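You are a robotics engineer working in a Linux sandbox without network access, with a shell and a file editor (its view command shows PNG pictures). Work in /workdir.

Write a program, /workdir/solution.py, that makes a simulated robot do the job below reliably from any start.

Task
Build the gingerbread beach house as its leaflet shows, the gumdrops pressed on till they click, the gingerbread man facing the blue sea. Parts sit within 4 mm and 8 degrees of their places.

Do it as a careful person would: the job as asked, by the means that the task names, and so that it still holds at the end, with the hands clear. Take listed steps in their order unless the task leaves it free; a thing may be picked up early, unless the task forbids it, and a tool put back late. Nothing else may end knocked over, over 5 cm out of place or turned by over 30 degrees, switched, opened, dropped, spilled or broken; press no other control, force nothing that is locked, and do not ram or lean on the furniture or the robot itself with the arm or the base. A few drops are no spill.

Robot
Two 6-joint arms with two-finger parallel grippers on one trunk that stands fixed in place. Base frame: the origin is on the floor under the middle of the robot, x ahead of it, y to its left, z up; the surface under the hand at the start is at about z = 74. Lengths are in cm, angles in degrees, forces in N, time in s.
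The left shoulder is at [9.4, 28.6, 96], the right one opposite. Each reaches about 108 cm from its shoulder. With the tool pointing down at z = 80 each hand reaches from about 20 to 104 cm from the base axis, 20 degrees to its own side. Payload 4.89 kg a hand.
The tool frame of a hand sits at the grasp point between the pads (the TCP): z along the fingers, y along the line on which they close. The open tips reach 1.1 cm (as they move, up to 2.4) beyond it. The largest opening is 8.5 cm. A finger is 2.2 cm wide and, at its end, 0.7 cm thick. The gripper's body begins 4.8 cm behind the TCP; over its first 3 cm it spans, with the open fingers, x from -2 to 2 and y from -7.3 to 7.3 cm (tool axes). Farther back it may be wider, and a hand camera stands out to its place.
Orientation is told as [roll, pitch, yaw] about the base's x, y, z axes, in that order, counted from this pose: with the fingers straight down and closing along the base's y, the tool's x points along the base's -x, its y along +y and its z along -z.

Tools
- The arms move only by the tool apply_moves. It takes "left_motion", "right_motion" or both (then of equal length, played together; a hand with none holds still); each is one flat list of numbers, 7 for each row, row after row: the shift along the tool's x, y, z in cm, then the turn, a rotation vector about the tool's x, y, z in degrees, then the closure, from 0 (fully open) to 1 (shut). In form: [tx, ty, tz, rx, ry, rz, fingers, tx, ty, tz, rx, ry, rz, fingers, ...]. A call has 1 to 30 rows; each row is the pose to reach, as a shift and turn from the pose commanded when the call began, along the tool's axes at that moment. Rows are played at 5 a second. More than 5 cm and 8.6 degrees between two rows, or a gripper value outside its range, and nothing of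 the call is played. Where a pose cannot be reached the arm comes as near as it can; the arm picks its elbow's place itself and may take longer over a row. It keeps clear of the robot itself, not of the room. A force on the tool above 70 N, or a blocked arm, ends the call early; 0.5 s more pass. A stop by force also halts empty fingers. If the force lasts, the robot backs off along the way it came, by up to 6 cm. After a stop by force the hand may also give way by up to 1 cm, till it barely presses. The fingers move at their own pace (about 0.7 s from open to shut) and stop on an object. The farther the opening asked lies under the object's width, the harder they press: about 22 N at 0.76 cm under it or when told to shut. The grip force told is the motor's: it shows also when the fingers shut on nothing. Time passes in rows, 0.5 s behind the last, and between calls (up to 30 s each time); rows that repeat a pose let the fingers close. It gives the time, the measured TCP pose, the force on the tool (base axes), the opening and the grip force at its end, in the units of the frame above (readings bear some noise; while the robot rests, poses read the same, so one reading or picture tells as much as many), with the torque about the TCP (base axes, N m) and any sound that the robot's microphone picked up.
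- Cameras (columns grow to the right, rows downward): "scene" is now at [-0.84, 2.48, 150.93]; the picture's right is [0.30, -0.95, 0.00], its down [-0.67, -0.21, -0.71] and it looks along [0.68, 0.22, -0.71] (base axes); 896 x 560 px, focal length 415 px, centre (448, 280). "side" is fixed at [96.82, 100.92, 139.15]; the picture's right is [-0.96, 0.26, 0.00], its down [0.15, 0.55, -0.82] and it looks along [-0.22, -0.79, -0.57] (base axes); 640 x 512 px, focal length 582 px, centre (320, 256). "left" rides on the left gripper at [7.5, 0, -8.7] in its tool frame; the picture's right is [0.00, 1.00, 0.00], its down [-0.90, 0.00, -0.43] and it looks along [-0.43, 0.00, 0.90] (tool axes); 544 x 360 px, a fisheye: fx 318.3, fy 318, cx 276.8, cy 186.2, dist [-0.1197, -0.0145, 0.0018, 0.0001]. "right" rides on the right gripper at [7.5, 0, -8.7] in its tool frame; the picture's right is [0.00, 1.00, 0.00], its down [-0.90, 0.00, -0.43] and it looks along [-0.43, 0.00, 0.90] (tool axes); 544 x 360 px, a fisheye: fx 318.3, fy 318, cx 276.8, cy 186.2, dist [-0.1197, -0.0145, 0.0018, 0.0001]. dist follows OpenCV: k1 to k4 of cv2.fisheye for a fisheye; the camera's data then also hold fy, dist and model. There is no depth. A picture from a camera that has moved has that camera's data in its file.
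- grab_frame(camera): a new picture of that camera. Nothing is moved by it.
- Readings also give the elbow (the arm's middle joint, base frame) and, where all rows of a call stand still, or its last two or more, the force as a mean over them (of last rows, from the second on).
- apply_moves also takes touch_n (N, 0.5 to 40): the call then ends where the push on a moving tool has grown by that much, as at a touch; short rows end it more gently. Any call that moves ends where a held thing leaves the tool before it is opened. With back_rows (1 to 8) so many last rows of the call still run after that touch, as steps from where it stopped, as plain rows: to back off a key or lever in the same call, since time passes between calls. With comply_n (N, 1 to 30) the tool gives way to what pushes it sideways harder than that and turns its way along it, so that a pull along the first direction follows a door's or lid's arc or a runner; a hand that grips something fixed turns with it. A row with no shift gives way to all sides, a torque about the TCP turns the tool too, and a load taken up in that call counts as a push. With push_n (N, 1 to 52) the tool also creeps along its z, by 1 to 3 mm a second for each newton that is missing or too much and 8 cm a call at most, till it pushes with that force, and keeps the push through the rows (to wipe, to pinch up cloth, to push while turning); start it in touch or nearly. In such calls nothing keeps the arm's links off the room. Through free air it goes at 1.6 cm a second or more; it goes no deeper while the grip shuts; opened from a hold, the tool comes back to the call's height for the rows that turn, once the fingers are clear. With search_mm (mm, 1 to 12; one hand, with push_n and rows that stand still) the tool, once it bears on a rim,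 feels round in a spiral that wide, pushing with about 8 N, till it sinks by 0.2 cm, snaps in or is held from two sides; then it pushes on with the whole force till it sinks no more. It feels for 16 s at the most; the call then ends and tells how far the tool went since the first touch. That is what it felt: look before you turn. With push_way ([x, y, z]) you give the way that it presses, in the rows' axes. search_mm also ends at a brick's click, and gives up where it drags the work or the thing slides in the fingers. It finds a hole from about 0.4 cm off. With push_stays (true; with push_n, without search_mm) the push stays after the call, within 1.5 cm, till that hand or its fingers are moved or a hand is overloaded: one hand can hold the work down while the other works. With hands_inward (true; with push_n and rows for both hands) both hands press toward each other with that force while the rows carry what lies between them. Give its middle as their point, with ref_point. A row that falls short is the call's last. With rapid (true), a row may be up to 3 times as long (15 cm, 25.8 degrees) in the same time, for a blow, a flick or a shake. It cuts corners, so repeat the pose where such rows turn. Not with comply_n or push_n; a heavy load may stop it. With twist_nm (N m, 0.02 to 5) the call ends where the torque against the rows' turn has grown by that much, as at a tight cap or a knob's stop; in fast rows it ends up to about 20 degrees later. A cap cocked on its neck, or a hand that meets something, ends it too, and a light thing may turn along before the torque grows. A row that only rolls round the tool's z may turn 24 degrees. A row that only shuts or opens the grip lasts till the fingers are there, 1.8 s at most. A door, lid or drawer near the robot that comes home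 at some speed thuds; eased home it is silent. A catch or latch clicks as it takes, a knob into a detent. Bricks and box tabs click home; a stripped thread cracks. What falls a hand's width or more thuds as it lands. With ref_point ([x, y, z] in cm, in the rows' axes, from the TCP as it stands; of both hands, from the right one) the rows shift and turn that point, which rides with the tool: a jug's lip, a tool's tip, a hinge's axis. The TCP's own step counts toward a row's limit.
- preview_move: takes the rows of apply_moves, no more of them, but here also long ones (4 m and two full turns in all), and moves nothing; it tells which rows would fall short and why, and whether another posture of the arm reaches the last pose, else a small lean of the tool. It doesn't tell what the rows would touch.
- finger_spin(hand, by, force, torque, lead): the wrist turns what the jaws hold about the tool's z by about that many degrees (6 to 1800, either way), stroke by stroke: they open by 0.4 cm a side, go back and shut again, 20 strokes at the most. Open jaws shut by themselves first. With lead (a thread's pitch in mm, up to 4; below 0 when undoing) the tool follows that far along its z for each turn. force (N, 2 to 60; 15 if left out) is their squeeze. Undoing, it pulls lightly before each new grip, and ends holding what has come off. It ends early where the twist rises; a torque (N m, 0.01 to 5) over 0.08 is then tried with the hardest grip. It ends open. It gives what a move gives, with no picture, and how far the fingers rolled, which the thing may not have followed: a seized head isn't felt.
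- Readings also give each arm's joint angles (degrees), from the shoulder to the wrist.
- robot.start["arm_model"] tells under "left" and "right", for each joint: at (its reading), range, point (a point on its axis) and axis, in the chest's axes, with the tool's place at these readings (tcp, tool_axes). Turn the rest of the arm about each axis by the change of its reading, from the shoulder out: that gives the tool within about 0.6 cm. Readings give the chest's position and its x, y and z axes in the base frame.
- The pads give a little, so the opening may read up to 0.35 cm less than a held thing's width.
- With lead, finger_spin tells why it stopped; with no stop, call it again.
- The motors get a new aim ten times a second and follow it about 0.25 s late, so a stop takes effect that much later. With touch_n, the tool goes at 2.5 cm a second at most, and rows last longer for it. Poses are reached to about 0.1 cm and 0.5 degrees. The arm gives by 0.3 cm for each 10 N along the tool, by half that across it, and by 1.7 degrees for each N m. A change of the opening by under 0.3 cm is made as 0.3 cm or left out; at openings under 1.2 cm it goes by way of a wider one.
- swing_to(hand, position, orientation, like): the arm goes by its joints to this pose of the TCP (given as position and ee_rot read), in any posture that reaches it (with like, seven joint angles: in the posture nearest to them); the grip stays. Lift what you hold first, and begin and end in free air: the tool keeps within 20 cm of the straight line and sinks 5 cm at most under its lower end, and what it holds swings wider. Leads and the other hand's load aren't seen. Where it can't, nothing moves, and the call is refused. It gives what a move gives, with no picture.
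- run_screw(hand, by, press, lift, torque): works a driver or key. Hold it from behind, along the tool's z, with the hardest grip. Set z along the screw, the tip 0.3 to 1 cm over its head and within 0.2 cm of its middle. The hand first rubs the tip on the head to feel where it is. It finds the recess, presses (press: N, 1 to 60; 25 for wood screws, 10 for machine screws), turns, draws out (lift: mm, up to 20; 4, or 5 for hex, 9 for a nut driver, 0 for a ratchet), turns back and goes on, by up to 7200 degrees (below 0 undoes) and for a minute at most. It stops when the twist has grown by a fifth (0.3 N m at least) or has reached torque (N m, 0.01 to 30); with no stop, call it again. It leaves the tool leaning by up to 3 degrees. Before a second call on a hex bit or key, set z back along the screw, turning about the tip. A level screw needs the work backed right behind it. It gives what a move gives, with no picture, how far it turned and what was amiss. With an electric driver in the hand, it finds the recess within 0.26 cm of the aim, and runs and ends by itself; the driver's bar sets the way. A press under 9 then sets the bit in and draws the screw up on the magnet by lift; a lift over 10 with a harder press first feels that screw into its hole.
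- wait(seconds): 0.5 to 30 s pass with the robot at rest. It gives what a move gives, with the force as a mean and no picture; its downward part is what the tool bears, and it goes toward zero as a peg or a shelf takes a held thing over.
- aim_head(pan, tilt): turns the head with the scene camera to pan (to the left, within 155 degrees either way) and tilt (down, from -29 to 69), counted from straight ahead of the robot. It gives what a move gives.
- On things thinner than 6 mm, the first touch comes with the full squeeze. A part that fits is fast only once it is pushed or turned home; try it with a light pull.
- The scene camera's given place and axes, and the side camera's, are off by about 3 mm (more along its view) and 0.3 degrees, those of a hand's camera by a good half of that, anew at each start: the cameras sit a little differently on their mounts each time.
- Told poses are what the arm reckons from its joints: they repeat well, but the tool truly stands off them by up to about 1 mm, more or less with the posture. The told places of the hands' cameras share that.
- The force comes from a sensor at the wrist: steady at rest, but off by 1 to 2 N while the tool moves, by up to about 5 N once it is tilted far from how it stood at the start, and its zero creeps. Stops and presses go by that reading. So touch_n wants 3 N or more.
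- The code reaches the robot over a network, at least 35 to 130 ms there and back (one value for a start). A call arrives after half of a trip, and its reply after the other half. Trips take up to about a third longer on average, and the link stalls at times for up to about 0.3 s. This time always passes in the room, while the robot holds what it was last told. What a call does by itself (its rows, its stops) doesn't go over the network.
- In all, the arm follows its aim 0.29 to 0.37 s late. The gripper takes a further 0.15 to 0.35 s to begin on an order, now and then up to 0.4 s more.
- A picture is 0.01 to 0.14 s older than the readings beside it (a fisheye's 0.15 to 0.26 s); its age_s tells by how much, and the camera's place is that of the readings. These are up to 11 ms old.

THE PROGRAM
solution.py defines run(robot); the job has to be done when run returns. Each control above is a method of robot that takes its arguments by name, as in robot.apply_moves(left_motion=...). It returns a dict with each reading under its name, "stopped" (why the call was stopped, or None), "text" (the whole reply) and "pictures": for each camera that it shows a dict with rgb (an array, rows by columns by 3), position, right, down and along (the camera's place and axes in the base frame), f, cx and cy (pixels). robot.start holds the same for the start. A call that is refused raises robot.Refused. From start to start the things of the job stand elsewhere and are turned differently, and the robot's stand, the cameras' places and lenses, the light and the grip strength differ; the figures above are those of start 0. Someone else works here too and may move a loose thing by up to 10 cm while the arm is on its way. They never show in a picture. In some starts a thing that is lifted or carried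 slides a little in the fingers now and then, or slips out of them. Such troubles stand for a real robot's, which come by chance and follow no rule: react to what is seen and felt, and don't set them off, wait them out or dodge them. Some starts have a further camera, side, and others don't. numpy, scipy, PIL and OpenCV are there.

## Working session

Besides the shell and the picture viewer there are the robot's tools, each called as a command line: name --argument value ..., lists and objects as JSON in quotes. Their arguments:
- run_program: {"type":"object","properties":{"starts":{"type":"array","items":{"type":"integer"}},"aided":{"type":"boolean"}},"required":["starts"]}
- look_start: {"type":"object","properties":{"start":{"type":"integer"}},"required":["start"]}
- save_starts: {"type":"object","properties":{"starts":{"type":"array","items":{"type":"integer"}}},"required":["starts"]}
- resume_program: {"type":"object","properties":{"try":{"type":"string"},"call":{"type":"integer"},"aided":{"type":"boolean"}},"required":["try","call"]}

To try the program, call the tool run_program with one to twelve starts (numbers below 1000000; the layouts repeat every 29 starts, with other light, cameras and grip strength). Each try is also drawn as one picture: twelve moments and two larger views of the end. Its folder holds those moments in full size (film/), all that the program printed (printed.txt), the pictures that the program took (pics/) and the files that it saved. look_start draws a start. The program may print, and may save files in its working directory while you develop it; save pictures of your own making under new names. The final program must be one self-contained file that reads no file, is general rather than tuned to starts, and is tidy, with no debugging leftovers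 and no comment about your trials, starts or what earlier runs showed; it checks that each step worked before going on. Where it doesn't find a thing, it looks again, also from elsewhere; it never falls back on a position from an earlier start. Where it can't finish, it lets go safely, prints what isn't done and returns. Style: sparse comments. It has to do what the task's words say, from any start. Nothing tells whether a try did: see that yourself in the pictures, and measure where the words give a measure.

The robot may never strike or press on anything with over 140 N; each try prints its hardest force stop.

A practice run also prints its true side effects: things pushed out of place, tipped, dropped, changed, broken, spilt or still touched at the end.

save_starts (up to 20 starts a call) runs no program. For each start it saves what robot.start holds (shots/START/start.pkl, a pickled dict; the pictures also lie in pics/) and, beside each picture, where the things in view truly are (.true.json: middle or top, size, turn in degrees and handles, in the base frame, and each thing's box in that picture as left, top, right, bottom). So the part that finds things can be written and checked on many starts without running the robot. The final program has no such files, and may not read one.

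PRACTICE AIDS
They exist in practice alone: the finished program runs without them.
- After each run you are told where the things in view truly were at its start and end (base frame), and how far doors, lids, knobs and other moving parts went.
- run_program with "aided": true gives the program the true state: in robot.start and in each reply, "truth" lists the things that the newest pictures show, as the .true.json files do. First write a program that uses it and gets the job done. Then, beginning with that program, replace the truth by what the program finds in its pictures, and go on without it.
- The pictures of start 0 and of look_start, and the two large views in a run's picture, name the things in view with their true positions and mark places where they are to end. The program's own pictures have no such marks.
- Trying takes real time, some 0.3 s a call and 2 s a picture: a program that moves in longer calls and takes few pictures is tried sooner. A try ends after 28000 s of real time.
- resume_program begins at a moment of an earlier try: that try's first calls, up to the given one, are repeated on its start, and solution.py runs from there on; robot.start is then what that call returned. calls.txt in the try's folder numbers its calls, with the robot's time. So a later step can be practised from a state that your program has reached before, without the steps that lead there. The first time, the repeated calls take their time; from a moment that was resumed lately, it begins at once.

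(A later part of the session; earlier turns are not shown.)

```bash
cd /workdir && wc -l src/*.py && cat build.py && cat src/00_geom.py src/10_models.py
```

```text
   84 src/00_geom.py
  230 src/10_models.py
  176 src/20_motion.py
  372 src/30_vision.py
  139 src/40_plan.py
  290 src/50_task.py
  520 src/60_build.py
 1811 total
import sys,glob
# usage: build.py [extra files...]; 'upto=NN' limits the modules
upto=99;extra=[];out='solution.py'
for a in sys.argv[1:]:
    if a.startswith('upto='): upto=int(a[5:])
    elif a.startswith('out='): out=a[4:]
    else: extra.append(a)
fs=[f for f in sorted(glob.glob('src/[0-9]*.py')) if int(f[4:6])<=upto]
open(out,'w').write((''.join(open(f).read() for f in fs+extra)).rstrip()+'\n')
"""Builds the gingerbread beach house with the left arm, guided by that hand's camera."""
import copy
import itertools
from collections import Counter
from contextlib import suppress

import cv2
import numpy as np
from scipy import ndimage
from scipy.spatial import cKDTree
from scipy.spatial.transform import Rotation


class Setback(Exception):
    """Something went wrong that a new try may put right."""


class Trouble(Exception):
    """The job cannot go on."""


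# ---------------------------------------------------------------- geometry (cm, degrees, 4x4 poses)

UP = np.array([0.0, 0.0, 1.0])
DOWNWARD = np.diag([-1.0, 1.0, -1.0, 1.0])


def frame(at=(0, 0, 0), yaw=0.0, pitch=0.0, roll=0.0):
    pose = np.eye(4)
    pose[:3, :3] = Rotation.from_euler("xyz", [roll, pitch, yaw], degrees=True).as_matrix()
    pose[:3, 3] = at
    return pose


def twist(vector):
    """The pose of a shift (cm) followed by a rotation vector (radians)."""
    pose = np.eye(4)
    pose[:3, :3] = Rotation.from_rotvec(vector[3:6]).as_matrix()
    pose[:3, 3] = vector[:3]
    return pose


def inverse(pose):
    return np.linalg.inv(pose)


def apply(pose, points):
    return np.asarray(points) @ pose[:3, :3].T + pose[:3, 3]


def shifted(pose, by):
    pose = pose.copy()
    pose[:3, 3] += by
    return pose


def unit(vectors):
    return vectors / np.maximum(np.linalg.norm(vectors, axis=-1, keepdims=True), 1e-9)


def rotation_vector(pose):
    return Rotation.from_matrix(pose[:3, :3]).as_rotvec(degrees=True)


def difference(a, b):
    """Distance and angle between two poses."""
    step = inverse(a) @ b
    return np.linalg.norm(step[:3, 3]), np.linalg.norm(rotation_vector(step))


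def heading(pose):
    return np.degrees(np.arctan2(pose[1, 0], pose[0, 0]))


def leaning(pose):
    """Angle between the pose's z axis and the vertical line."""
    return np.degrees(np.arccos(min(abs(pose[2, 2]), 1.0)))


def tool(at, yaw, tilt=0.0):
    """A tool pose whose fingers point down, leaning by tilt toward the direction yaw."""
    return frame(at, yaw, -tilt) @ DOWNWARD


# ---------------------------------------------------------------- the kit


class Prism:
    """A solid between two rings of corners."""

    def __init__(self, first, second, colour):
        self.rings = np.array([first, second], float)
        self.colour = colour
        a, b = self.rings
        cap = unit(np.cross(a, np.roll(a, -1, 0)).sum(0))
        if cap @ (b - a).mean(0) < 0:
            self.rings, cap = self.rings[:, ::-1], -cap
        a, b = self.rings
        self.cap = cap
        self.sides = unit(np.cross(np.roll(a, -1, 0) - a, b - a))

    def contour(self, eye, spacing):
        """Points of the outline as seen from eye, with the edge's direction and its outward side."""
        a, b = self.rings
        sides, before = self.sides, np.roll(self.sides, 1, 0)
        front = ((eye - a) * sides).sum(1) > 0
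        edges = [(a, b, sides + before, front != np.roll(front, 1))]
        for ring, cap in ((a, -self.cap), (b, self.cap)):
            edges.append((ring, np.roll(ring, -1, 0), sides + cap, front != ((eye - ring[0]) @ cap > 0)))
        start, end, out = (np.concatenate([edge[i][edge[3]] for edge in edges]) for i in range(3))
        return along_edges(start, end, out, spacing)

    def surface(self, spacing):
        a, b = (along_outline(ring, self.rings[0], spacing) for ring in self.rings)
        levels = np.linspace(0, 1, int(np.linalg.norm(b[0] - a[0]) / spacing) + 2)
        points = [a + (b - a) * level for level in levels]
        across = unit(a[1] - a[0])
        axes = np.array([across, np.cross(self.cap, across)])
        for ring in self.rings:
            flat = (ring - ring.mean(0)) @ axes.T
            grid = itertools.product(*(np.arange(lo, hi, spacing) for lo, hi in zip(flat.min(0), flat.max(0))))
            inside = [p for p in grid if cv2.pointPolygonTest(flat.astype(np.float32), p, True) > 0.1]
            points.append(np.reshape(inside, (-1, 2)) @ axes + ring.mean(0))
        return np.concatenate(points)


class Dome:
    """A convex round solid, from the (radius, height) of its rings."""

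    def __init__(self, profile, colour):
        self.colour = colour
        self.layers = [upright(circle(r), z, top, colour, narrow / r) for (r, z), (narrow, top) in zip(profile, profile[1:])]
        self.corners = np.concatenate([np.insert(circle(r), 2, z, 1) for r, z in profile])

    def contour(self, eye, spacing):
        rays = self.corners - eye
        axes = np.linalg.svd(rays.mean(0)[None])[2]
        flat = rays @ axes[1:].T / (rays @ axes[:1].T)
        ring = self.corners[cv2.convexHull(flat.astype(np.float32), returnPoints=False)[:, 0]]
        return along_edges(ring, np.roll(ring, -1, 0), ring - self.corners.mean(0), 2 * spacing)

    def surface(self, spacing):
        return np.concatenate([layer.surface(spacing) for layer in self.layers])


class Opening:
    """The rim of a hole or slot in a level face, seen from above."""

    colour = "shade"

    def __init__(self, outline, height):
        self.ring = np.insert(outline, 2, height, 1)

    def contour(self, eye, spacing):
        ring = self.ring if unit(eye - self.ring[0])[2] > 0.3 else self.ring[:0]
        ahead = np.roll(ring, -1, 0)
        return along_edges(ring, ahead, np.cross(ahead - ring, UP), spacing)


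def along_edges(start, end, out, spacing):
    counts = np.ceil(np.linalg.norm(end - start, axis=1) / spacing).astype(int)
    edge = np.repeat(np.arange(len(counts)), counts)
    share = (np.arange(len(edge)) - (np.cumsum(counts) - counts)[edge] + 0.5) / counts[edge]
    return start[edge] + (end - start)[edge] * share[:, None], unit(end - start)[edge], out[edge]


def along_outline(ring, gauge, spacing):
    counts = np.ceil(np.linalg.norm(np.roll(gauge, -1, 0) - gauge, axis=1) / spacing).astype(int)
    return np.concatenate([np.linspace(p, q, n, endpoint=False) for p, q, n in zip(ring, np.roll(ring, -1, 0), counts)])


def circle(radius, at=(0, 0), corners=20):
    angles = np.linspace(0, 2 * np.pi, corners, endpoint=False)
    return np.c_[np.cos(angles), np.sin(angles)] * radius + at


def rectangle(length, width, at=(0, 0)):
    return np.array([[1, 1], [-1, 1], [-1, -1], [1, -1]]) * [length / 2, width / 2] + at


def upright(outline, bottom, top, colour, taper=1.0):
    return Prism(np.insert(outline, 2, bottom, 1), np.insert(outline * taper, 2, top, 1), colour)


def cookie(half, colour):
    """A flat cookie in the x-z plane, from the right half of its outline."""
    half = np.array(half, float)
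    outline = np.concatenate([half, (half[half[:, 0] > 0] * [-1, 1])[::-1]])
    return Prism(np.insert(outline, 1, -0.3, 1), np.insert(outline, 1, 0.3, 1), colour)


class Kind:
    """A sort of part: its solids, its symmetry about z (0: round) and how it is gripped.

    widths maps the gripping directions to the width there (None: any direction); the pads
    cover the heights band; squeeze is how far under the width the fingers are sent; stand
    is its origin's height over the mat in the kit; cuts are the heights it is known by.
    Once it has fallen over: spans lists (x, z, yaw, width) for gripping it from above; flank is
    the height at which a round one is gripped to stand it up; wing is the (x, z, tilt) at which
    the other hand holds a flat one meanwhile.
    """

    def __init__(self, name, solids, symmetry, widths, band, squeeze, stand, cuts, openings=(), holder=None,
                 spans=(), flank=None, wing=None):
        self.name, self.solids, self.symmetry = name, solids, symmetry
        self.widths, self.band, self.squeeze = widths, band, squeeze
        self.stand, self.cuts, self.spans, self.flank, self.wing = stand, cuts, spans, flank, wing
        self.holder = holder and upright(rectangle(*holder), -stand, HOLDER - stand, "white").surface(0.4)
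        self.openings = list(openings)
        self.shapes = solids + self.openings
        self.cloud = np.concatenate([solid.surface(0.4) for solid in solids])
        low, high = self.cloud.min(0), self.cloud.max(0)
        self.middle, self.top, self.girth = (low + high) / 2, high[2], high[1]

    def rests(self):
        """The ways it can rest on level ground, outside a holder."""
        standing, lying = frame((0, 0, -self.cloud[:, 2].min())), frame((0, 0, self.girth), roll=90) @ frame(-self.middle)
        return [lying] if self.wing else [standing, lying] if self.flank else [standing]

    def tumbles(self):
        """All the ways it might lean or stand on edge, with its lowest point on the ground."""
        poses = [frame(pitch=lean) @ frame(yaw=spin) @ frame(-self.middle) for lean in range(20, 181, 20)
                 for spin in np.arange(0, 360 / max(self.symmetry, 2), 22.5 / np.sin(np.radians(lean - 1))) if self.symmetry or not spin]
        return [shifted(pose, -apply(pose, self.cloud)[:, 2].min() * UP) for pose in poses]


class Step:
    """A step of the leaflet: a part's place on the board and the kind of part that carries it.

    drop is how far over its place the fingers may have to let it go; rim is how far over
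    that height the part meets its hole or pin (0: it just rests there).
    """

    def __init__(self, kind, place, base, rim, drop=0.0):
        self.kind, self.place, self.base, self.rim, self.drop = kind, place, base, rim, drop


def leaves():
    blade = np.array([[0.8, 0.3], [0.8, -0.3], [2.0, -0.8], [3.3, 0.0], [2.0, 0.8]])
    return [upright(blade @ frame(yaw=60 * i)[:2, :2].T, 0, 0.45, "green") for i in range(6)]


def gumdrop(colour):
    solids = [Dome([(0.86, 0), (0.845, 0.92), (0.7, 1.36), (0.41, 1.65)], colour)]
    spans = [(0, z, 0, 1.72) for z in (0.5, 1.1, -0.1)] + [(x, 0.82, 90, 1.65) for x in (0, -0.6, 0.6)]
    return Kind(colour + " gumdrop", solids, 0, {None: 1.75}, (0.25, 1.1), 0.42, 0.0, (0.5,), spans=spans, flank=1.82)


HOLDER, MAT = 1.15, 0.9
CORNERS = [(-5.7, 4.5), (-5.7, -4.5), (5.7, 4.5), (5.7, -4.5)]
FLAT = {0: 0.6, 180: 0.6}
STILT = Kind("stilt", [upright(circle(0.7), 0, 4.5, "candy"), upright(circle(0.275), 4.5, 6.0, "white")],
             0, {None: 1.4}, (2.3, 4.5), 0.55, 0.0, (3.2, 4.2), holder=(2.0, 2.0),
             spans=[(0, z, 0, 1.4) for z in (2.3, 1.2, 3.4, 0.2, 4.4)] + [(0, 3.0, 90, 6.0)], flank=4.1)
DECK = Kind("deck", [upright(rectangle(14, 11.6), 0, 0.6, "iced"), upright(rectangle(2.8, 1.6), 0.6, 2.2, "dark")],
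            2, {0: 1.6, 180: 1.6, 90: 2.8, 270: 2.8}, (0.85, 2.2), 0.35, 0.0, (0.5, 1.5),
            [Opening(circle(0.35, at, 12), 0.6) for at in CORNERS]
            + [Opening(rectangle(3.3, 0.68, (0, y)), 0.6) for y in (-2.8, 2.8)])
RED_DROP, GREEN_DROP = gumdrop("red"), gumdrop("green")
GABLE = Kind("gable", [cookie([(1.5, -0.9), (1.6, -0.6), (1.6, 0), (4.6, 0), (4.6, 2.4), (5.1, 4.6), (5.8, 5.3),
                               (5.45, 5.7), (5.05, 5.06), (3.5, 6.15), (3.5, 2.5), (2.85, 2.5), (2.85, 6.0),
                               (2.65, 6.75), (0, 8.6)], "brown")],
             2, FLAT, (5.8, 8.2), 0.45, 1.1, (0.9, 1.9, 3.4, 5.4, 6.9), holder=(7.0, 2.0),
             spans=[(0, -1.25, 0, 3.2)], wing=(-2.3, 2.8, 75))
WALL = Kind("wall", [cookie([(2.35, 0), (2.45, 0.5), (2.45, 2.5), (3.15, 2.5), (3.15, 0.5), (3.25, 0), (4.2, 0),
                             (4.2, 5.5)], "brown")],
            2, FLAT, (3.4, 5.5), 0.45, 0.0, (3.0, 4.0, 5.0), holder=(4.2, 2.0),
            spans=[(x, 2.75, 90, 5.5) for x in (0, -0.8, 0.8)], wing=(-2.6, 2.0, 75))
ROOF = Kind("roof", [upright(rectangle(8.8, 5.9), 0, 0.5, "iced"), upright(circle(0.8), 0.5, 1.9, "yellow")],
            2, {None: 1.6}, (0.7, 1.9), 0.36, 0.0, (0.45, 1.3))
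RIDGE = Kind("ridge", [Prism(np.insert(circle(0.45), 0, -4.4, 1), np.insert(circle(0.45), 0, 4.4, 1), "mint")],
             2, {0: 0.9, 180: 0.9}, (-0.5, 0.45), 0.28, 1.3, (0.0,), holder=(7.0, 1.8))
RIDGE.holder = RIDGE.holder[abs(RIDGE.holder[:, 0]) > 2.2]
TRUNK = Kind("palm trunk", [upright(circle(0.6), 0, 12.2, "bark"), upright(circle(0.275), 12.2, 13.4, "white")],
             0, {None: 1.2}, (8.8, 12.2), 0.42, 0.0, (3.0, 5.0, 8.0, 9.0, 11.0), holder=(1.9, 1.9),
             spans=[(0, z, 0, 1.2) for z in (6, 4, 8, 2, 10, 12)], flank=9.5)
PALM = Kind("palm top", leaves() + [upright(circle(0.87), 0, 1.5, "dark")], 6, {None: 1.7}, (0.65, 1.5), 0.35,
            0.0, (0.4, 1.3), [Opening(circle(0.35, corners=12), 1.5)])
MAN = Kind("gingerbread man", [cookie([(0.8, -0.9), (0.9, 0), (1.55, 0), (1.5, 0.5), (0.9, 2.3), (1.0, 2.7), (1.9, 2.65),
                                       (2.2, 3.0), (2.0, 3.55), (0.65, 3.95), (0.95, 4.4), (0.95, 4.95), (0.55, 5.45),
                                       (0, 5.6)], "iced")],
           1, FLAT, (3.2, 5.4), 0.45, 1.1, (0.9, 1.9, 3.2, 4.7), holder=(3.6, 1.9),
           spans=[(0, z, 0, 1.9) for z in (5.2, 5.5)], wing=(0.5, 0.5, 105))
SURFBOARD = Kind("surfboard", [cookie([(0.65, 0), (0.85, 1.35), (1.15, 2.85), (1.3, 3.85), (1.2, 4.85), (0.95, 5.85),
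                                       (0.5, 6.85), (0, 7.5)], "blue")],
                 2, FLAT, (4.6, 7.0), 0.45, 0.0, (2.0, 3.0, 4.0, 5.0), holder=(3.4, 1.9),
                 spans=[(0, z, 0, 2.6) for z in (4.5, 4.0)], wing=(0.5, 0.7, 110))

# The board's frame: under the middle of the house, on the sand; the sea lies toward -y.
PALM_HOLE, MAN_SLOT, SURF_SLOT = (12.6, 2.6), (13.4, -4.4), (9.6, -6.8)
SOCKET, FLOOR, APEX, PITCH = 1.2, 3.9, 12.5, 35.0
BOARD = Kind("board", [upright(rectangle(24.8, 14.2, (3.6, 0.9)), -1.6, 0, "sand"),
                       upright(rectangle(23.6, 2.0, (3.6, -7.4)), -1.6, 0, "blue")], 1, {}, None, 0, 1.6, (0.0,),
             [Opening(circle(0.74, at), 0) for at in CORNERS] + [Opening(circle(0.64, PALM_HOLE), 0)]
             + [Opening(rectangle(1.9, 0.68, MAN_SLOT), 0), Opening(rectangle(1.7, 0.68, SURF_SLOT), 0)])


def roof_place(side):
    return frame((0, 0, APEX), 90 * side) @ frame(roll=PITCH) @ frame((0, -3.2, 0))


STEPS = (
    [Step(STILT, frame((*at, -SOCKET)), BOARD, SOCKET) for at in CORNERS]
    + [Step(DECK, frame((0, 0, FLOOR - 0.6)), BOARD, 1.5)]
    + [Step(RED_DROP if at[1] < 0 else GREEN_DROP, frame((*at, FLOOR)), DECK, 0.6, drop=0.3) for at in CORNERS]
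    + [Step(GABLE, frame((0, y, FLOOR)), DECK, 0.9) for y in (2.8, -2.8)]
    + [Step(WALL, frame((x, 0, FLOOR), 90), DECK, 6.6) for x in (-3.2, 3.2)]
    + [Step(ROOF, roof_place(side), DECK, 0) for side in (-1, 1)]
    + [Step(RIDGE, frame((0, 0, APEX + 0.5), 90), DECK, 0, drop=0.65)]
    + [Step(TRUNK, frame((*PALM_HOLE, -SOCKET)), BOARD, SOCKET), Step(PALM, frame((*PALM_HOLE, 11.0), 30), TRUNK, 1.2)]
    + [Step(MAN, frame((*MAN_SLOT, 0)), BOARD, 0.9), Step(SURFBOARD, frame((*SURF_SLOT, -SOCKET)), BOARD, SOCKET)]
)
```

```bash
cd /workdir && cat src/20_motion.py
```

```text
# ---------------------------------------------------------------- arm and gripper

SHOULDER = np.array([6.0, 42.0, 96.0])
REACH = 81.2
ASIDE, RIGHT_ASIDE = (40, 55, 110), (40, -40, 110)
MEETING, SLANT = frame((56, 10, 104), 25), frame(roll=45)
FULL_OPENING = 8.5


def wrist_links(pose):
    """The left arm's swivel, and its wrist's middle and the link before it as seen from the shoulder."""
    z = pose[:3, 2]
    wrist = pose[:3, 3] - 24.21 * z - SHOULDER
    swivel = np.arctan2(wrist[1], wrist[0]) + np.arcsin(13.39 / max(np.hypot(*wrist[:2]), 14.0))
    c, s = np.cos(swivel), np.sin(swivel)
    return swivel, wrist, unit(np.array([-z[2] * c, -z[2] * s, z[0] * c + z[1] * s]))


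def posture(pose):
    """The left arm's stretch from shoulder to wrist, its swivel and its last joint's angle."""
    swivel, wrist, link = wrist_links(pose)
    rest = wrist - 9.97 * link
    roll = np.arctan2(link @ pose[:3, 1], -link @ pose[:3, 0])
    return np.hypot(rest[0] * np.cos(swivel) + rest[1] * np.sin(swivel), rest[2]), np.degrees(swivel), -np.degrees(roll)


def wrist_room(pose, cloud, level):
    """How far the wrist's housings stay from the points and over the level."""
    swivel, wrist, link = wrist_links(pose)
    left = np.array([-np.sin(swivel), np.cos(swivel), 0])
    centres = SHOULDER + wrist + np.array([along * link for along in (2, -4, -12)]
                                          + [across * left - 9.97 * link for across in (-2, 5, 10, 16)])
    near = cloud[cloud[:, 2] > centres[:, 2].min() - 8]
    return min(np.linalg.norm(near[:, None] - centres, axis=2).min(initial=99), centres[:, 2].min() - level) - 5.0


def reachable(pose, margin=0.0):
    stretch, _, roll = posture(pose)
    return 22 < stretch < REACH - margin and abs(roll) < 168


def within_reach(pose):
    inward = unit((SHOULDER - pose[:3, 3]) * [1, 1, 0])
    while posture(pose)[0] > REACH:
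        pose = shifted(pose, 0.25 * inward)
    return pose


def tool_angles(pose):
    """Yaw, pitch and roll, with the yaw unwound the way the last joint has to go."""
    roll, pitch, yaw = Rotation.from_matrix((pose @ DOWNWARD)[:3, :3]).as_euler("xyz", degrees=True)
    _, swivel, joint = posture(pose)
    return np.array([yaw + 360 * round((swivel + joint - yaw) / 360), pitch, roll])


def between(a, b, step):
    start, end = tool_angles(a), tool_angles(b)
    way = b[:3, 3] - a[:3, 3]
    count = int(max(np.linalg.norm(way) / step, np.linalg.norm(end - start) / 7.0)) + 1
    return [frame(a[:3, 3] + way * t, *(start + (end - start) * t)) @ DOWNWARD for t in np.arange(1, count + 1) / count]


def shortest_way(a, b, step):
    way = inverse(a) @ b
    distance, angle = difference(a, b)
    count = int(max(distance / step, angle / 7.0)) + 1
    return [a @ twist(np.r_[way[:3, 3], np.radians(rotation_vector(way))] * t) for t in np.arange(1, count + 1) / count]


def tip_depth(opening):
    """How far the fingertips stand beyond the TCP."""
    return np.sqrt(5.75 ** 2 - (opening / 2 - 0.57) ** 2) - 3.3


def gripper_boxes(opening):
    """Boxes round the hand as (x, |y|, z) bounds in the tool frame; the first two are the fingers."""
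    tip, gap = tip_depth(opening), opening / 2
    return np.array([
        [(-1.1, gap, tip - 0.6), (1.1, gap + 0.7, tip)],
        [(-1.1, gap, tip - 3.75), (1.1, gap + 1.25, tip - 0.6)],
        [(-1.45, gap, tip - 4.8), (1.45, gap + 2.4, tip - 3.75)],
        [(-1.45, gap, tip - 6.0), (1.45, gap + 3.5, tip - 4.8)],
        [(-1.95, -1, tip - 7.4), (1.95, min(gap + 5.0, 7.7), tip - 6.0)],
        [(-1.95, -1, -10.4), (1.95, min(6.5 + gap / 2, 7.7), tip - 7.4)],
        [(-5.8, -1, -15.0), (3.9, 4.0, -8.2)],
        [(3.9, -1, -12.5), (10.2, 3.0, -7.8)],
        [(-6.5, -1, -31.0), (6.5, 6.5, -15.0)],
    ])


def hand_cloud(pose, opening):
    """Points all through the hand."""
    points = np.concatenate([list(itertools.product(*(np.linspace(a, b, int(b - a) + 2) for a, b in zip(low, high))))
                             for low, high in gripper_boxes(opening)])
    return apply(pose, np.concatenate([points, points * [1, -1, 1]]))


def clearances(pose, opening, cloud):
    """For each of the hand's boxes, its distance from the points; negative where they reach into it."""
    local = (cloud - pose[:3, 3]).astype(np.float32) @ pose[:3, :3].astype(np.float32)
    x, y, z = local[:, 0], abs(local[:, 1]), local[:, 2]
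    near = (y < 9.5) & (x > -8.5) & (x < 12) & (z < 4.5)
    x, y, z = x[near], y[near], z[near]
    rooms = []
    for low, high in gripper_boxes(opening).astype(np.float32):
        slab = (z > low[2] - 2) & (z < high[2] + 2) & (y < high[1] + 2)
        out = np.array([np.maximum(a - v[slab], v[slab] - b) for a, b, v in zip(low, high, (x, y, z))])
        rooms.append((np.linalg.norm(np.maximum(out, 0), axis=0) + np.minimum(out.max(0), 0)).min(initial=2.0))
    return np.array(rooms)


def height_over(pose, opening, level):
    """How far the fingers, and the rest of the hand, stay over a level."""
    boxes = gripper_boxes(opening)
    boxes[:, 0, 1] = -boxes[:, 1, 1]
    lowest = np.minimum(boxes[:, 0] * pose[2, :3], boxes[:, 1] * pose[2, :3]).sum(1) + pose[2, 3] - level
    return lowest[:2].min(), lowest[2:].min()


def fingertips(pose, opening):
    """Points along the edges of both fingertips."""
    ys = np.array([opening / 2, opening / 2 + 0.7])
    return apply(pose, list(itertools.product(np.linspace(-1.1, 1.1, 5), [*ys, *-ys], [tip_depth(opening)])))


class Hand:
    """Moves one tool through absolute poses and keeps its newest readings."""

    def __init__(self, robot, side):
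        self.robot, self.side = robot, side
        self.opening = robot.start[side + "_grip_width"]
        self.heard = ""
        self.read(robot.start)

    def read(self, reply):
        side = self.side
        roll, pitch, yaw = reply[side + "_ee_rot"]
        self.pose = frame(reply[side + "_position"], yaw, pitch, roll) @ DOWNWARD
        self.width, self.squeeze = reply[side + "_grip_width"], reply[side + "_finger_force"]
        self.stopped = reply["stopped"]
        self.heard += str(reply.get("heard", ""))

    def play(self, poses, **options):
        closure = float(np.clip(1 - self.opening / FULL_OPENING, 0, 1))
        rows = []
        for pose in poses:
            step = inverse(self.pose) @ pose
            rows += [*map(float, step[:3, 3]), *map(float, rotation_vector(step)), closure]
        self.read(self.robot.apply_moves(**{self.side + "_motion": rows}, **options))

    def follow(self, poses, **options):
        """Plays the poses; tells whether it got through them without a stop."""
        for first in range(0, len(poses), 30):
            self.play(poses[first:first + 30], **options)
            if self.stopped:
                return False
        return True

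    def move(self, goal, step=4.5, rest=0, **options):
        way = between if self.side == "left" else shortest_way
        return self.follow(way(self.pose, goal, step) + [goal] * rest, **options)

    def grip(self, opening):
        self.opening = opening
        self.play([self.pose] * 3)

    def push_down(self, force, rows=5, **options):
        self.play([self.pose] * rows, push_n=force, push_way=self.downward(), **options)

    def downward(self):
        return [float(x) for x in -self.pose[2, :3]]

    def holds(self):
        return self.squeeze > 2 and self.width > max(self.opening, 0.25)
```

```bash
cd /workdir && cat src/30_vision.py
```

```text
# ---------------------------------------------------------------- pictures

SAND, MAT_GREEN = np.array([224.0, 194.0, 124.0]), np.array([90.0, 121.0, 86.0])


def ramp(value, low, high):
    return np.clip((value - low) / (high - low), 0, 1)


def likeness(rgb, colour):
    """How much (0 to 1) white-balanced pixels look like one of the kit's colours."""
    logs = np.log(rgb + 4)
    warm, yellow = logs[..., 0] - logs[..., 1], logs[..., 1] - logs[..., 2]
    dim = np.log(SAND[0]) - logs.max(-1)
    red = lambda: ramp(warm - yellow / 2, 0.25, 0.5)
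    brown = lambda: ramp(warm, 0.22, 0.32) * ramp(yellow, 0.33, 0.5) * (1 - red())
    white = lambda: ramp(yellow, 0.29, 0.2) * ramp(abs(warm), 0.22, 0.12) * ramp(dim, 1.2, 0.9)
    green = lambda: ramp(warm, -0.4, -0.6) * ramp(yellow, 0.25, 0.4)
    classes = {
        "red": red, "brown": brown, "white": white, "green": green,
        "blue": lambda: ramp(warm, -0.15, -0.35) * ramp(yellow, 0.22, 0.1),
        "yellow": lambda: ramp(yellow - 2 * warm, 0.35, 0.6) * ramp(warm, -0.05, 0.08) * ramp(yellow, 0.65, 0.85),
        "mat": lambda: ramp(warm, -0.08, -0.18) * ramp(yellow, 0.1, 0.2) * (1 - green()),
        "sand": lambda: ramp(abs(warm - 0.14), 0.13, 0.07) * ramp(abs(yellow - 0.42), 0.22, 0.14) * ramp(dim, 0.8, 0.5),
        "dark": lambda: ramp(warm, 0.0, 0.12) * ramp(yellow - dim / 4, 0.3, 0.15) * ramp(dim, 0.35, 0.6) * (1 - red()),
        "shade": lambda: ramp(dim, 0.0, 1.6),
        "candy": lambda: ramp(warm, -0.18, -0.08) * ramp(yellow - np.maximum(warm, 0) / 4, 0.29, 0.2) * ramp(dim, 1.6, 1.3),
        "mint": lambda: np.maximum(green(), ramp(dim, 0.45, 0.3) * ramp(warm, 0.1, 0.04) * ramp(yellow, -0.05, 0.03)),
        "iced": lambda: np.maximum(brown(), ramp(warm, -0.1, 0.0) * ramp(yellow - 1.4 * warm, 0.2, 0.12) * (1 - red())),
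        "bark": lambda: ramp(warm, 0.13, 0.21) * ramp(yellow + np.maximum(warm - 0.2, 0), 0.36, 0.48) * (1 - red()),
    }
    return classes[colour]().astype(np.float32)


class View:
    """A picture with its camera; usable marks the pixels that show the room, before is an older view from there."""

    def __init__(self, shot, balance=1.0):
        self.shot = shot
        self.rgb, self.maps = (shot["rgb"] * balance).astype(np.float32), {}
        self.told = frame(shot["position"])
        self.told[:3, :3] = Rotation.from_matrix(np.c_[shot["right"], shot["down"], shot["along"]]).as_matrix()
        self.pose, self.before = self.told, None
        rows, columns = np.indices(self.rgb.shape[:2])
        self.usable = np.ones(rows.shape, np.uint8)
        if "dist" in shot:
            self.usable[np.hypot(columns - shot["cx"], rows - shot["cy"]) > 0.87 * shot["f"]] = 0

    @property
    def eye(self):
        return self.pose[:3, 3]

    def project(self, points):
        shot = self.shot
        local = (points - self.eye) @ self.pose[:3, :3]
        radius = np.maximum(np.hypot(local[..., 0], local[..., 1]), 1e-9)
        angle = np.minimum(np.arctan2(radius, local[..., 2]), 1.4)
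        if "dist" in shot:
            reach = angle * np.polyval([*shot["dist"][::-1], 1.0], angle ** 2)
        else:
            reach = np.tan(angle)
        focal = [shot["f"], shot.get("fy", shot["f"])]
        return (local[..., :2] * (reach / radius)[..., None] * focal + [shot["cx"], shot["cy"]]).astype(np.float32)

    def map(self, colour):
        if colour not in self.maps:
            self.maps[colour] = likeness(self.rgb, colour)
        return self.maps[colour]

    def changed(self, points):
        """How surely (0 to 1) the points look other than they did before."""
        if self.before is None:
            return 1.0
        then, now = (np.log(pick(cv2.blur(view.rgb, (3, 3)), view.project(points)) + 4) for view in (self.before, self))
        return np.maximum(ramp(np.linalg.norm(now - then, axis=2), 0.15, 0.35), 1 - pick(self.before.usable, self.before.project(points)))

    def hide(self, points):
        """Marks what lies behind a convex body as unusable."""
        hull = cv2.convexHull(np.round(self.project(points)).astype(np.int32))
        cv2.fillConvexPoly(self.usable, hull, 0)
        cv2.polylines(self.usable, [hull], True, 0, 5)

    def unblocked(self, target, others):
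        """A copy in which the places are unusable where the points others stand before the points target."""
        nearest = cKDTree(self.project(target)).query(self.project(others), distance_upper_bound=25)[1]
        behind = np.append(np.linalg.norm(target - self.eye, axis=1), 0)[nearest]
        return self.without(others[np.linalg.norm(others - self.eye, axis=1) < behind - 0.8], 0.25)

    def without(self, points, radius):
        """A copy in which balls round the points are unusable."""
        view = copy.copy(self)
        view.usable, sizes = self.usable.copy(), radius * self.shot["f"] / np.linalg.norm(points - self.eye, axis=1)
        for pixel, size in zip(np.round(self.project(points)).astype(int).tolist(), sizes):
            cv2.circle(view.usable, pixel, round(size), 0, -1)
        return view

    def hide_fingers(self, pose, opening):
        for low, high in gripper_boxes(opening)[:5]:
            corners = np.array(list(itertools.product(*(np.linspace(a, b, 3) for a, b in zip(low, high)))))
            corners[:, 1] = np.maximum(corners[:, 1], 0)
            for side in (1, -1):
                self.hide(apply(pose, corners * [1, side, 1]))


def pick(image, pixels):
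    """Samples an image at an array of pixel places; zero outside."""
    pixels = pixels if pixels.ndim == 3 else pixels[:, None]
    return cv2.remap(image, pixels[..., 0], pixels[..., 1], cv2.INTER_LINEAR)


def balance_on(views, colour, samples):
    """White-balances the views so that the sampled pixels take the colour; gives the factors."""
    if not len(samples):
        raise Trouble("the mat with the kit is not in sight")
    factors = colour / np.median(samples, axis=0)
    for view in views:
        view.rgb, view.maps = (view.rgb * factors).astype(np.float32), {}
    return factors


def balance_on_mat(views):
    return balance_on(views, MAT_GREEN, np.concatenate([view.rgb[view.map("mat") * view.usable > 0.5] for view in views]))


def edge_offsets(view, shapes, pose, reach, floor=0.0):
    """Finds the shapes' outlines, above the height floor, within reach (cm) of where they should be.

    Gives the outline points, their outward directions across the line of sight, how far out
    the edge was found, that figure's weight (zero where no edge was found), and whether the
    point tells nothing because both its sides have the shape's colour.
    """
    eye = apply(inverse(pose), view.eye)
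    pixel = np.linalg.norm(eye) / view.shot["f"]
    gap = 4
    count = int(reach / pixel * 2) + gap + 2
    steps = np.arange(-count, count + 1) * pixel / 2
    found = [(np.zeros((0, 3)), np.zeros((0, 3)), np.zeros(0), np.zeros(0), np.zeros(0, bool))]
    for shape in shapes:
        points, along, out = shape.contour(eye, max(0.18, 2.5 * pixel))
        across = unit(np.cross(along, points - eye))
        across *= np.sign((across * out).sum(1))[:, None]
        points, along, across = apply(pose, points), along @ pose[:3, :3].T, across @ pose[:3, :3].T
        if not len(points):
            continue
        lines = points[:, None] + across[:, None] * steps[:, None]
        pixels = [view.project(lines + side * 0.8 * pixel * along[:, None]) for side in (0, -1, 1)]
        rgb = sum(pick(view.rgb, p) for p in pixels) / 3
        usable = ndimage.minimum_filter1d(pick(view.usable, pixels[0]), 2 * gap + 1, axis=1)
        change = np.linalg.norm(ndimage.gaussian_filter1d(rgb, 1.5, axis=1, order=1), axis=2)
        inside = ndimage.uniform_filter1d(likeness(rgb, shape.colour), 3, axis=1)
        drop = np.maximum(np.roll(inside, gap, 1) - np.roll(inside, -gap, 1), 0) * usable
        peak = (change >= np.roll(change, 1, 1)) & (change >= np.roll(change, -1, 1)) & (abs(steps) <= reach)
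        score = peak * drop * np.minimum(change / 4, 1) * np.exp(-(steps / reach) ** 2)
        best, row = np.clip(score.argmax(1), 1, len(steps) - 2), np.arange(len(points))
        left, top, right = (change[row, best + i] for i in (-1, 0, 1))
        offset = steps[best] + pixel / 4 * (left - right) / np.minimum(left - 2 * top + right, -1e-6)
        weight = ramp(drop[row, best] * np.minimum(top / 4, 1), 0.12, 0.5) * (score[row, best] > 0)
        blind = np.minimum(inside[:, count - gap], inside[:, count + gap]) > (2 if shape.colour == "shade" else 0.5)
        seen = (usable[:, count] > 0) & (points[:, 2] > floor)
        found.append([column[seen] for column in (points, across, offset, weight / (0.7 * pixel), blind)])
    return tuple(np.concatenate(column) for column in zip(*found))


def motion_rows(points, across, about):
    """How the offsets change with a twist in the axes of the pose about."""
    local, across = apply(inverse(about), points), across @ about[:3, :3]
    return np.c_[across, np.cross(local, across)]


def robust_solve(rows, offsets, weights, spread, sofar, tolerance):
    """Least squares that sets outliers aside; sofar + the answer stays within about spread."""
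    step = np.zeros(len(spread))
    for widen in (4, 2, 1, 1, 1):
        trust = weights / (1 + ((offsets - rows @ step) / (tolerance * widen)) ** 2)
        system = np.r_[rows * trust[:, None], np.diag(1 / spread)]
        step = np.linalg.lstsq(system, np.r_[offsets * trust, -sofar / spread], rcond=None)[0]
    return step


def freedom(shift, turn):
    return np.r_[np.broadcast_to(shift, 3), np.radians(np.broadcast_to(turn, 3))] + 1e-6


def refine(shapes, pose, views, spread, reach=0.8, axes=None, floor=0.0, squash=0.0, telling=0.3):
    """Fits a pose to the outlines in the views; gives it and the share of the outline found.

    spread tells how far it may go along and about the axes (those of the base if not given);
    squash is by what share a grip may have narrowed the thing along their y; at least the
    share telling of the outline counts, even where it lies against its own colour.
    """
    axes = frame(pose[:3, 3]) if axes is None else axes
    total = np.zeros(8)
    for near in (reach, reach, reach / 2, reach / 2, 0.25, 0.16, 0.16):
        near = max(near, 0.16)
        narrowed = axes @ np.diag([1, 1 - squash + total[6], 1, 1]) @ inverse(axes) @ pose
        found = [edge_offsets(view, shapes, narrowed, near, floor) for view in views]
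        points, across, offsets, weights, blind = (np.concatenate(column) for column in zip(*found))
        stretch = apply(inverse(axes), points)[:, 1] * (across @ axes[:3, 1])
        # The last unknown is how much fatter than its model the thing looks.
        rows = np.c_[motion_rows(points, across, axes), stretch, np.ones(len(points))]
        step = robust_solve(rows, offsets, weights / 3, np.r_[spread, squash + 1e-6, 0.02], np.r_[total[:7], 0], near / 3)
        pose = axes @ twist(step) @ inverse(axes) @ pose
        total += step
    agree = (weights > 0) / (1 + ((offsets - rows @ step) / 0.1) ** 2)
    return pose, agree.sum() / max(np.maximum(agree, ~blind).sum(), telling * len(agree), 12)


def calibrate(board, views):
    """Fits the board's pose and the camera's true seat on the hand to the board's holes."""
    fix, total = np.eye(4), np.zeros(12)
    spread = np.r_[freedom(3, (0.15, 0.15, 10)), freedom(0.25, 0.25)]
    for near in (0.7, 0.7, 0.4, 0.25, 0.16, 0.16):
        found = []
        for view in views:
            view.pose = view.told @ fix
            points, across, offsets, weights, _ = edge_offsets(view, BOARD.openings, board, near)
            rows = np.c_[motion_rows(points, across, board), -motion_rows(points, across, view.pose)]
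            found.append((np.c_[rows, np.ones(len(rows))], offsets, weights))
        rows, offsets, weights = (np.concatenate(column) for column in zip(*found))
        step = robust_solve(rows, offsets, weights / 3, np.r_[spread, 0.05], np.r_[total, 0], near / 2)
        board, fix = board @ twist(step[:6]), fix @ twist(step[6:12])
        total += step[:12]
    for view in views:
        view.pose = view.told @ fix
    return board, fix, np.mean((weights > 0) & (abs(offsets - rows @ step) < 0.09))


class Slices:
    """Level cuts through the room round a place: how much of each colour the views agree on."""

    def __init__(self, views, centre, length, width, cell=0.25):
        self.views, self.centre, self.cell = views, centre, cell
        x, y = np.meshgrid(np.arange(-length / 2, length / 2, cell), np.arange(-width / 2, width / 2, cell))
        self.points = apply(centre, np.dstack([x, y, np.zeros_like(x)]))
        self.free = np.ones(x.shape, np.uint8)
        self.cuts = {}

    def cut(self, colour, height):
        key = colour, round(height, 1)
        if key not in self.cuts:
            points = self.points * [1, 1, 0] + key[1] * UP
            total, weights = np.zeros((2, *self.free.shape), np.float32)
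            for view in self.views:
                pixels = view.project(points)
                weight = pick(view.usable, pixels) * (30 / np.linalg.norm(points - view.eye, axis=2)) ** 4
                total += weight * pick(view.map(colour), pixels) * view.changed(points)
                weights += weight
            self.cuts[key] = total / (weights + 0.02 * weights.max() + 1e-9)
        return self.cuts[key]

    def exclude(self, points, margin=0.6):
        corner = apply(inverse(self.centre), self.points[0, 0])
        cells = np.round((apply(inverse(self.centre), points) - corner)[:, :2] / self.cell).astype(np.int32)
        hull = cv2.convexHull(cells)
        cv2.fillConvexPoly(self.free, hull, 0)
        cv2.polylines(self.free, [hull], True, 0, int(2 * margin / self.cell) + 1)

    def stencils(self, kind, rest, heights):
        """For each cut and colour: where the part at rest should show, and a rim where it should not."""
        half = int((np.linalg.norm(apply(rest, kind.cloud)[:, :2], axis=1).max() + 1.5) / self.cell)
        clouds = [(solid.colour, apply(rest, solid.surface(0.6 * self.cell))) for solid in kind.solids]
        for height in heights:
            masks = {}
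            for colour, cloud in clouds:
                cells = np.round(cloud[abs(cloud[:, 2] - height) < 0.15, :2] / self.cell).astype(int) + half
                if len(cells):
                    masks.setdefault(colour, np.zeros((2 * half + 1,) * 2, bool))[cells[:, 1], cells[:, 0]] = True
            for colour, mask in masks.items():
                mask = ndimage.binary_fill_holes(mask)
                distance = ndimage.distance_transform_edt(~mask) * self.cell
                rim = (distance > 0.2) & (distance < 1.0)
                yield colour, height, (mask / mask.sum() - rim / rim.sum()).astype(np.float32)

    def find(self, kind, rest, count=1):
        """The best matches (score, pose) of a part that rests so, tried at all turns."""
        standing, (low, high) = rest[2, 2] > 0.99, np.percentile(apply(rest, kind.cloud)[:, 2], (0, 100))
        if standing:
            heights = rest[2, 3] + np.array(kind.cuts)
        else:
            heights = np.arange(np.ceil(low + 0.4), high - 0.3, 1 + (high - low) // 5) if high - low > 2.5 else [(low + high) / 2]
        stencils = list(self.stencils(kind, rest, heights))
        half = len(stencils[0][2]) // 2
        best, turns = np.zeros((2, *self.free.shape))
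        for yaw in np.arange(0, 360 / (kind.symmetry or 72) if standing else 360, 20 * self.cell):
            turn = cv2.getRotationMatrix2D((half, half), -yaw, 1)
            score = self.free * np.mean([
                cv2.filter2D(self.cut(colour, height) ** 2, -1, cv2.warpAffine(stencil, turn, stencil.shape),
                             borderType=cv2.BORDER_CONSTANT) for colour, height, stencil in stencils], axis=0)
            turns[score > best] = yaw
            best = np.maximum(best, score)
        return [(best[cell], frame(self.points[cell] * [1, 1, 0], heading(self.centre) + turns[cell]) @ rest)
                for cell in self.peaks(best, 0.08, count)]

    def blobs(self, kind, ground, count):
        """The middles of the largest bodies of a kind's colour."""
        heights = ground + np.arange(-0.5, 9, 0.8)
        mass = np.array([ndimage.gaussian_filter(ramp(self.cut(kind.solids[0].colour, height), 0.35, 0.8),
                                                 (0.5 + np.ptp(kind.cloud, axis=0).max() / 7) / self.cell) for height in heights])
        total = mass.sum(0) * self.free
        log('blobs', [(round(float(total[c]), 2), unkit(self.points[c])[:2].round().tolist()) for c in self.peaks(total, 0.02, 5)])
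        return [self.points[cell] * [1, 1, 0] + UP * np.average(heights, weights=mass[:, cell[0], cell[1]] ** 2)
                for cell in self.peaks(total, 0.02, count)]

    def peaks(self, score, least, count):
        cells = np.argwhere((score == ndimage.maximum_filter(score, int(3 / self.cell))) & (score > least))
        return sorted(map(tuple, cells), key=lambda cell: -score[cell])[:count]

    def mat(self, ground):
        """The corners of the green mat."""
        labels, count = ndimage.label(ndimage.binary_opening(self.cut("mat", ground) > 0.5, iterations=2))
        if not count:
            raise Trouble("the mat with the kit is not in sight")
        sizes = np.bincount(labels.ravel())[1:]
        largest = sizes.argmax() + 1
        close = ndimage.distance_transform_edt(labels != largest) * self.cell < 6
        kept = [label for label in np.unique(labels[close]) if label and sizes[label - 1] * self.cell ** 2 > 10]
        return cv2.boxPoints(cv2.minAreaRect(self.points[np.isin(labels, kept), :2].astype(np.float32)))


def nearest_views(views, point, count):
    seeing = [view for view in views if pick(view.usable, view.project(point[None])).all()]
    return sorted(seeing, key=lambda view: np.linalg.norm(view.eye - point))[:count]


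def outside_by(polygon, points):
    """How far points lie outside a convex polygon."""
    along = unit(np.roll(polygon, -1, 0) - polygon)
    normals = along[:, ::-1] * [1, -1]
    normals *= np.sign((normals * (polygon - polygon.mean(0))).sum(1))[:, None]
    return (points[..., :2] @ normals.T - (normals * polygon).sum(1)).max(-1)


def agreement(kind, pose, view, floor):
    """The share of a part's outline that a view confirms; 1 if next to none of it is in sight."""
    if len(edge_offsets(view, kind.shapes, pose, 0.16, floor)[0]) < 15:
        return 1.0
    return refine(kind.shapes, pose, [view], freedom(0, 0), 0.16, floor=floor)[1]


def settle(kind, pose, views, floor):
    """Fits a roughly known part; one in no holder may also lean or lie. Gives (pose, share) pairs, the likelier first."""
    centre = frame(apply(pose, kind.middle))
    level = refine(kind.shapes, pose, views, freedom((1, 1, 0.5), (0.1, 0.1, 5)), 0.5, centre, floor, telling=0.45 if floor else 0.7)
    small = max(kind.top, kind.girth) < 2
    if floor or level[1] < 0.1 or (level[1] > 0.72 and not small):
        return [level]
    centre = frame(apply(level[0], kind.middle))
    guesses = [centre @ frame(yaw=yaw) @ frame(pitch=lean) @ frame(yaw=-yaw) @ inverse(centre) @ level[0]
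               for lean in ((35, 90, 180) if small else (14,)) for yaw in range(0, 360, 45)]
    for reach in (0.6, 0.3):
        free = max((refine(kind.shapes, guess, views, freedom(1, 15), reach, centre, telling=0.7) for guess in guesses),
                   key=lambda fit: fit[1])
        guesses = [free[0]]
    return [free, level] if free[1] > level[1] + 0.06 else [level, free]


def face_forward(pose, views):
    """The man's pose, turned so that his iced side is toward its -y."""
    x, z = np.meshgrid(np.arange(-0.5, 0.51, 0.1), np.arange(1.5, 5.11, 0.1))
    icing = []
    for side in (-1, 1):
        points = apply(pose, np.c_[x.ravel(), np.full(x.size, 0.3 * side), z.ravel()])
        shares = []
        for view in views:
            pixels = view.project(points)
            if unit(view.eye - points[0]) @ pose[:3, 1] * side > 0.3 and pick(view.usable, pixels).all():
                shares.append(np.mean(pick(view.map("brown"), pixels) < 0.6))
        icing.append(np.median(shares) if shares else 0.06)
    log('icing', icing)
    return pose if icing[0] >= icing[1] else pose @ frame(yaw=180)
```

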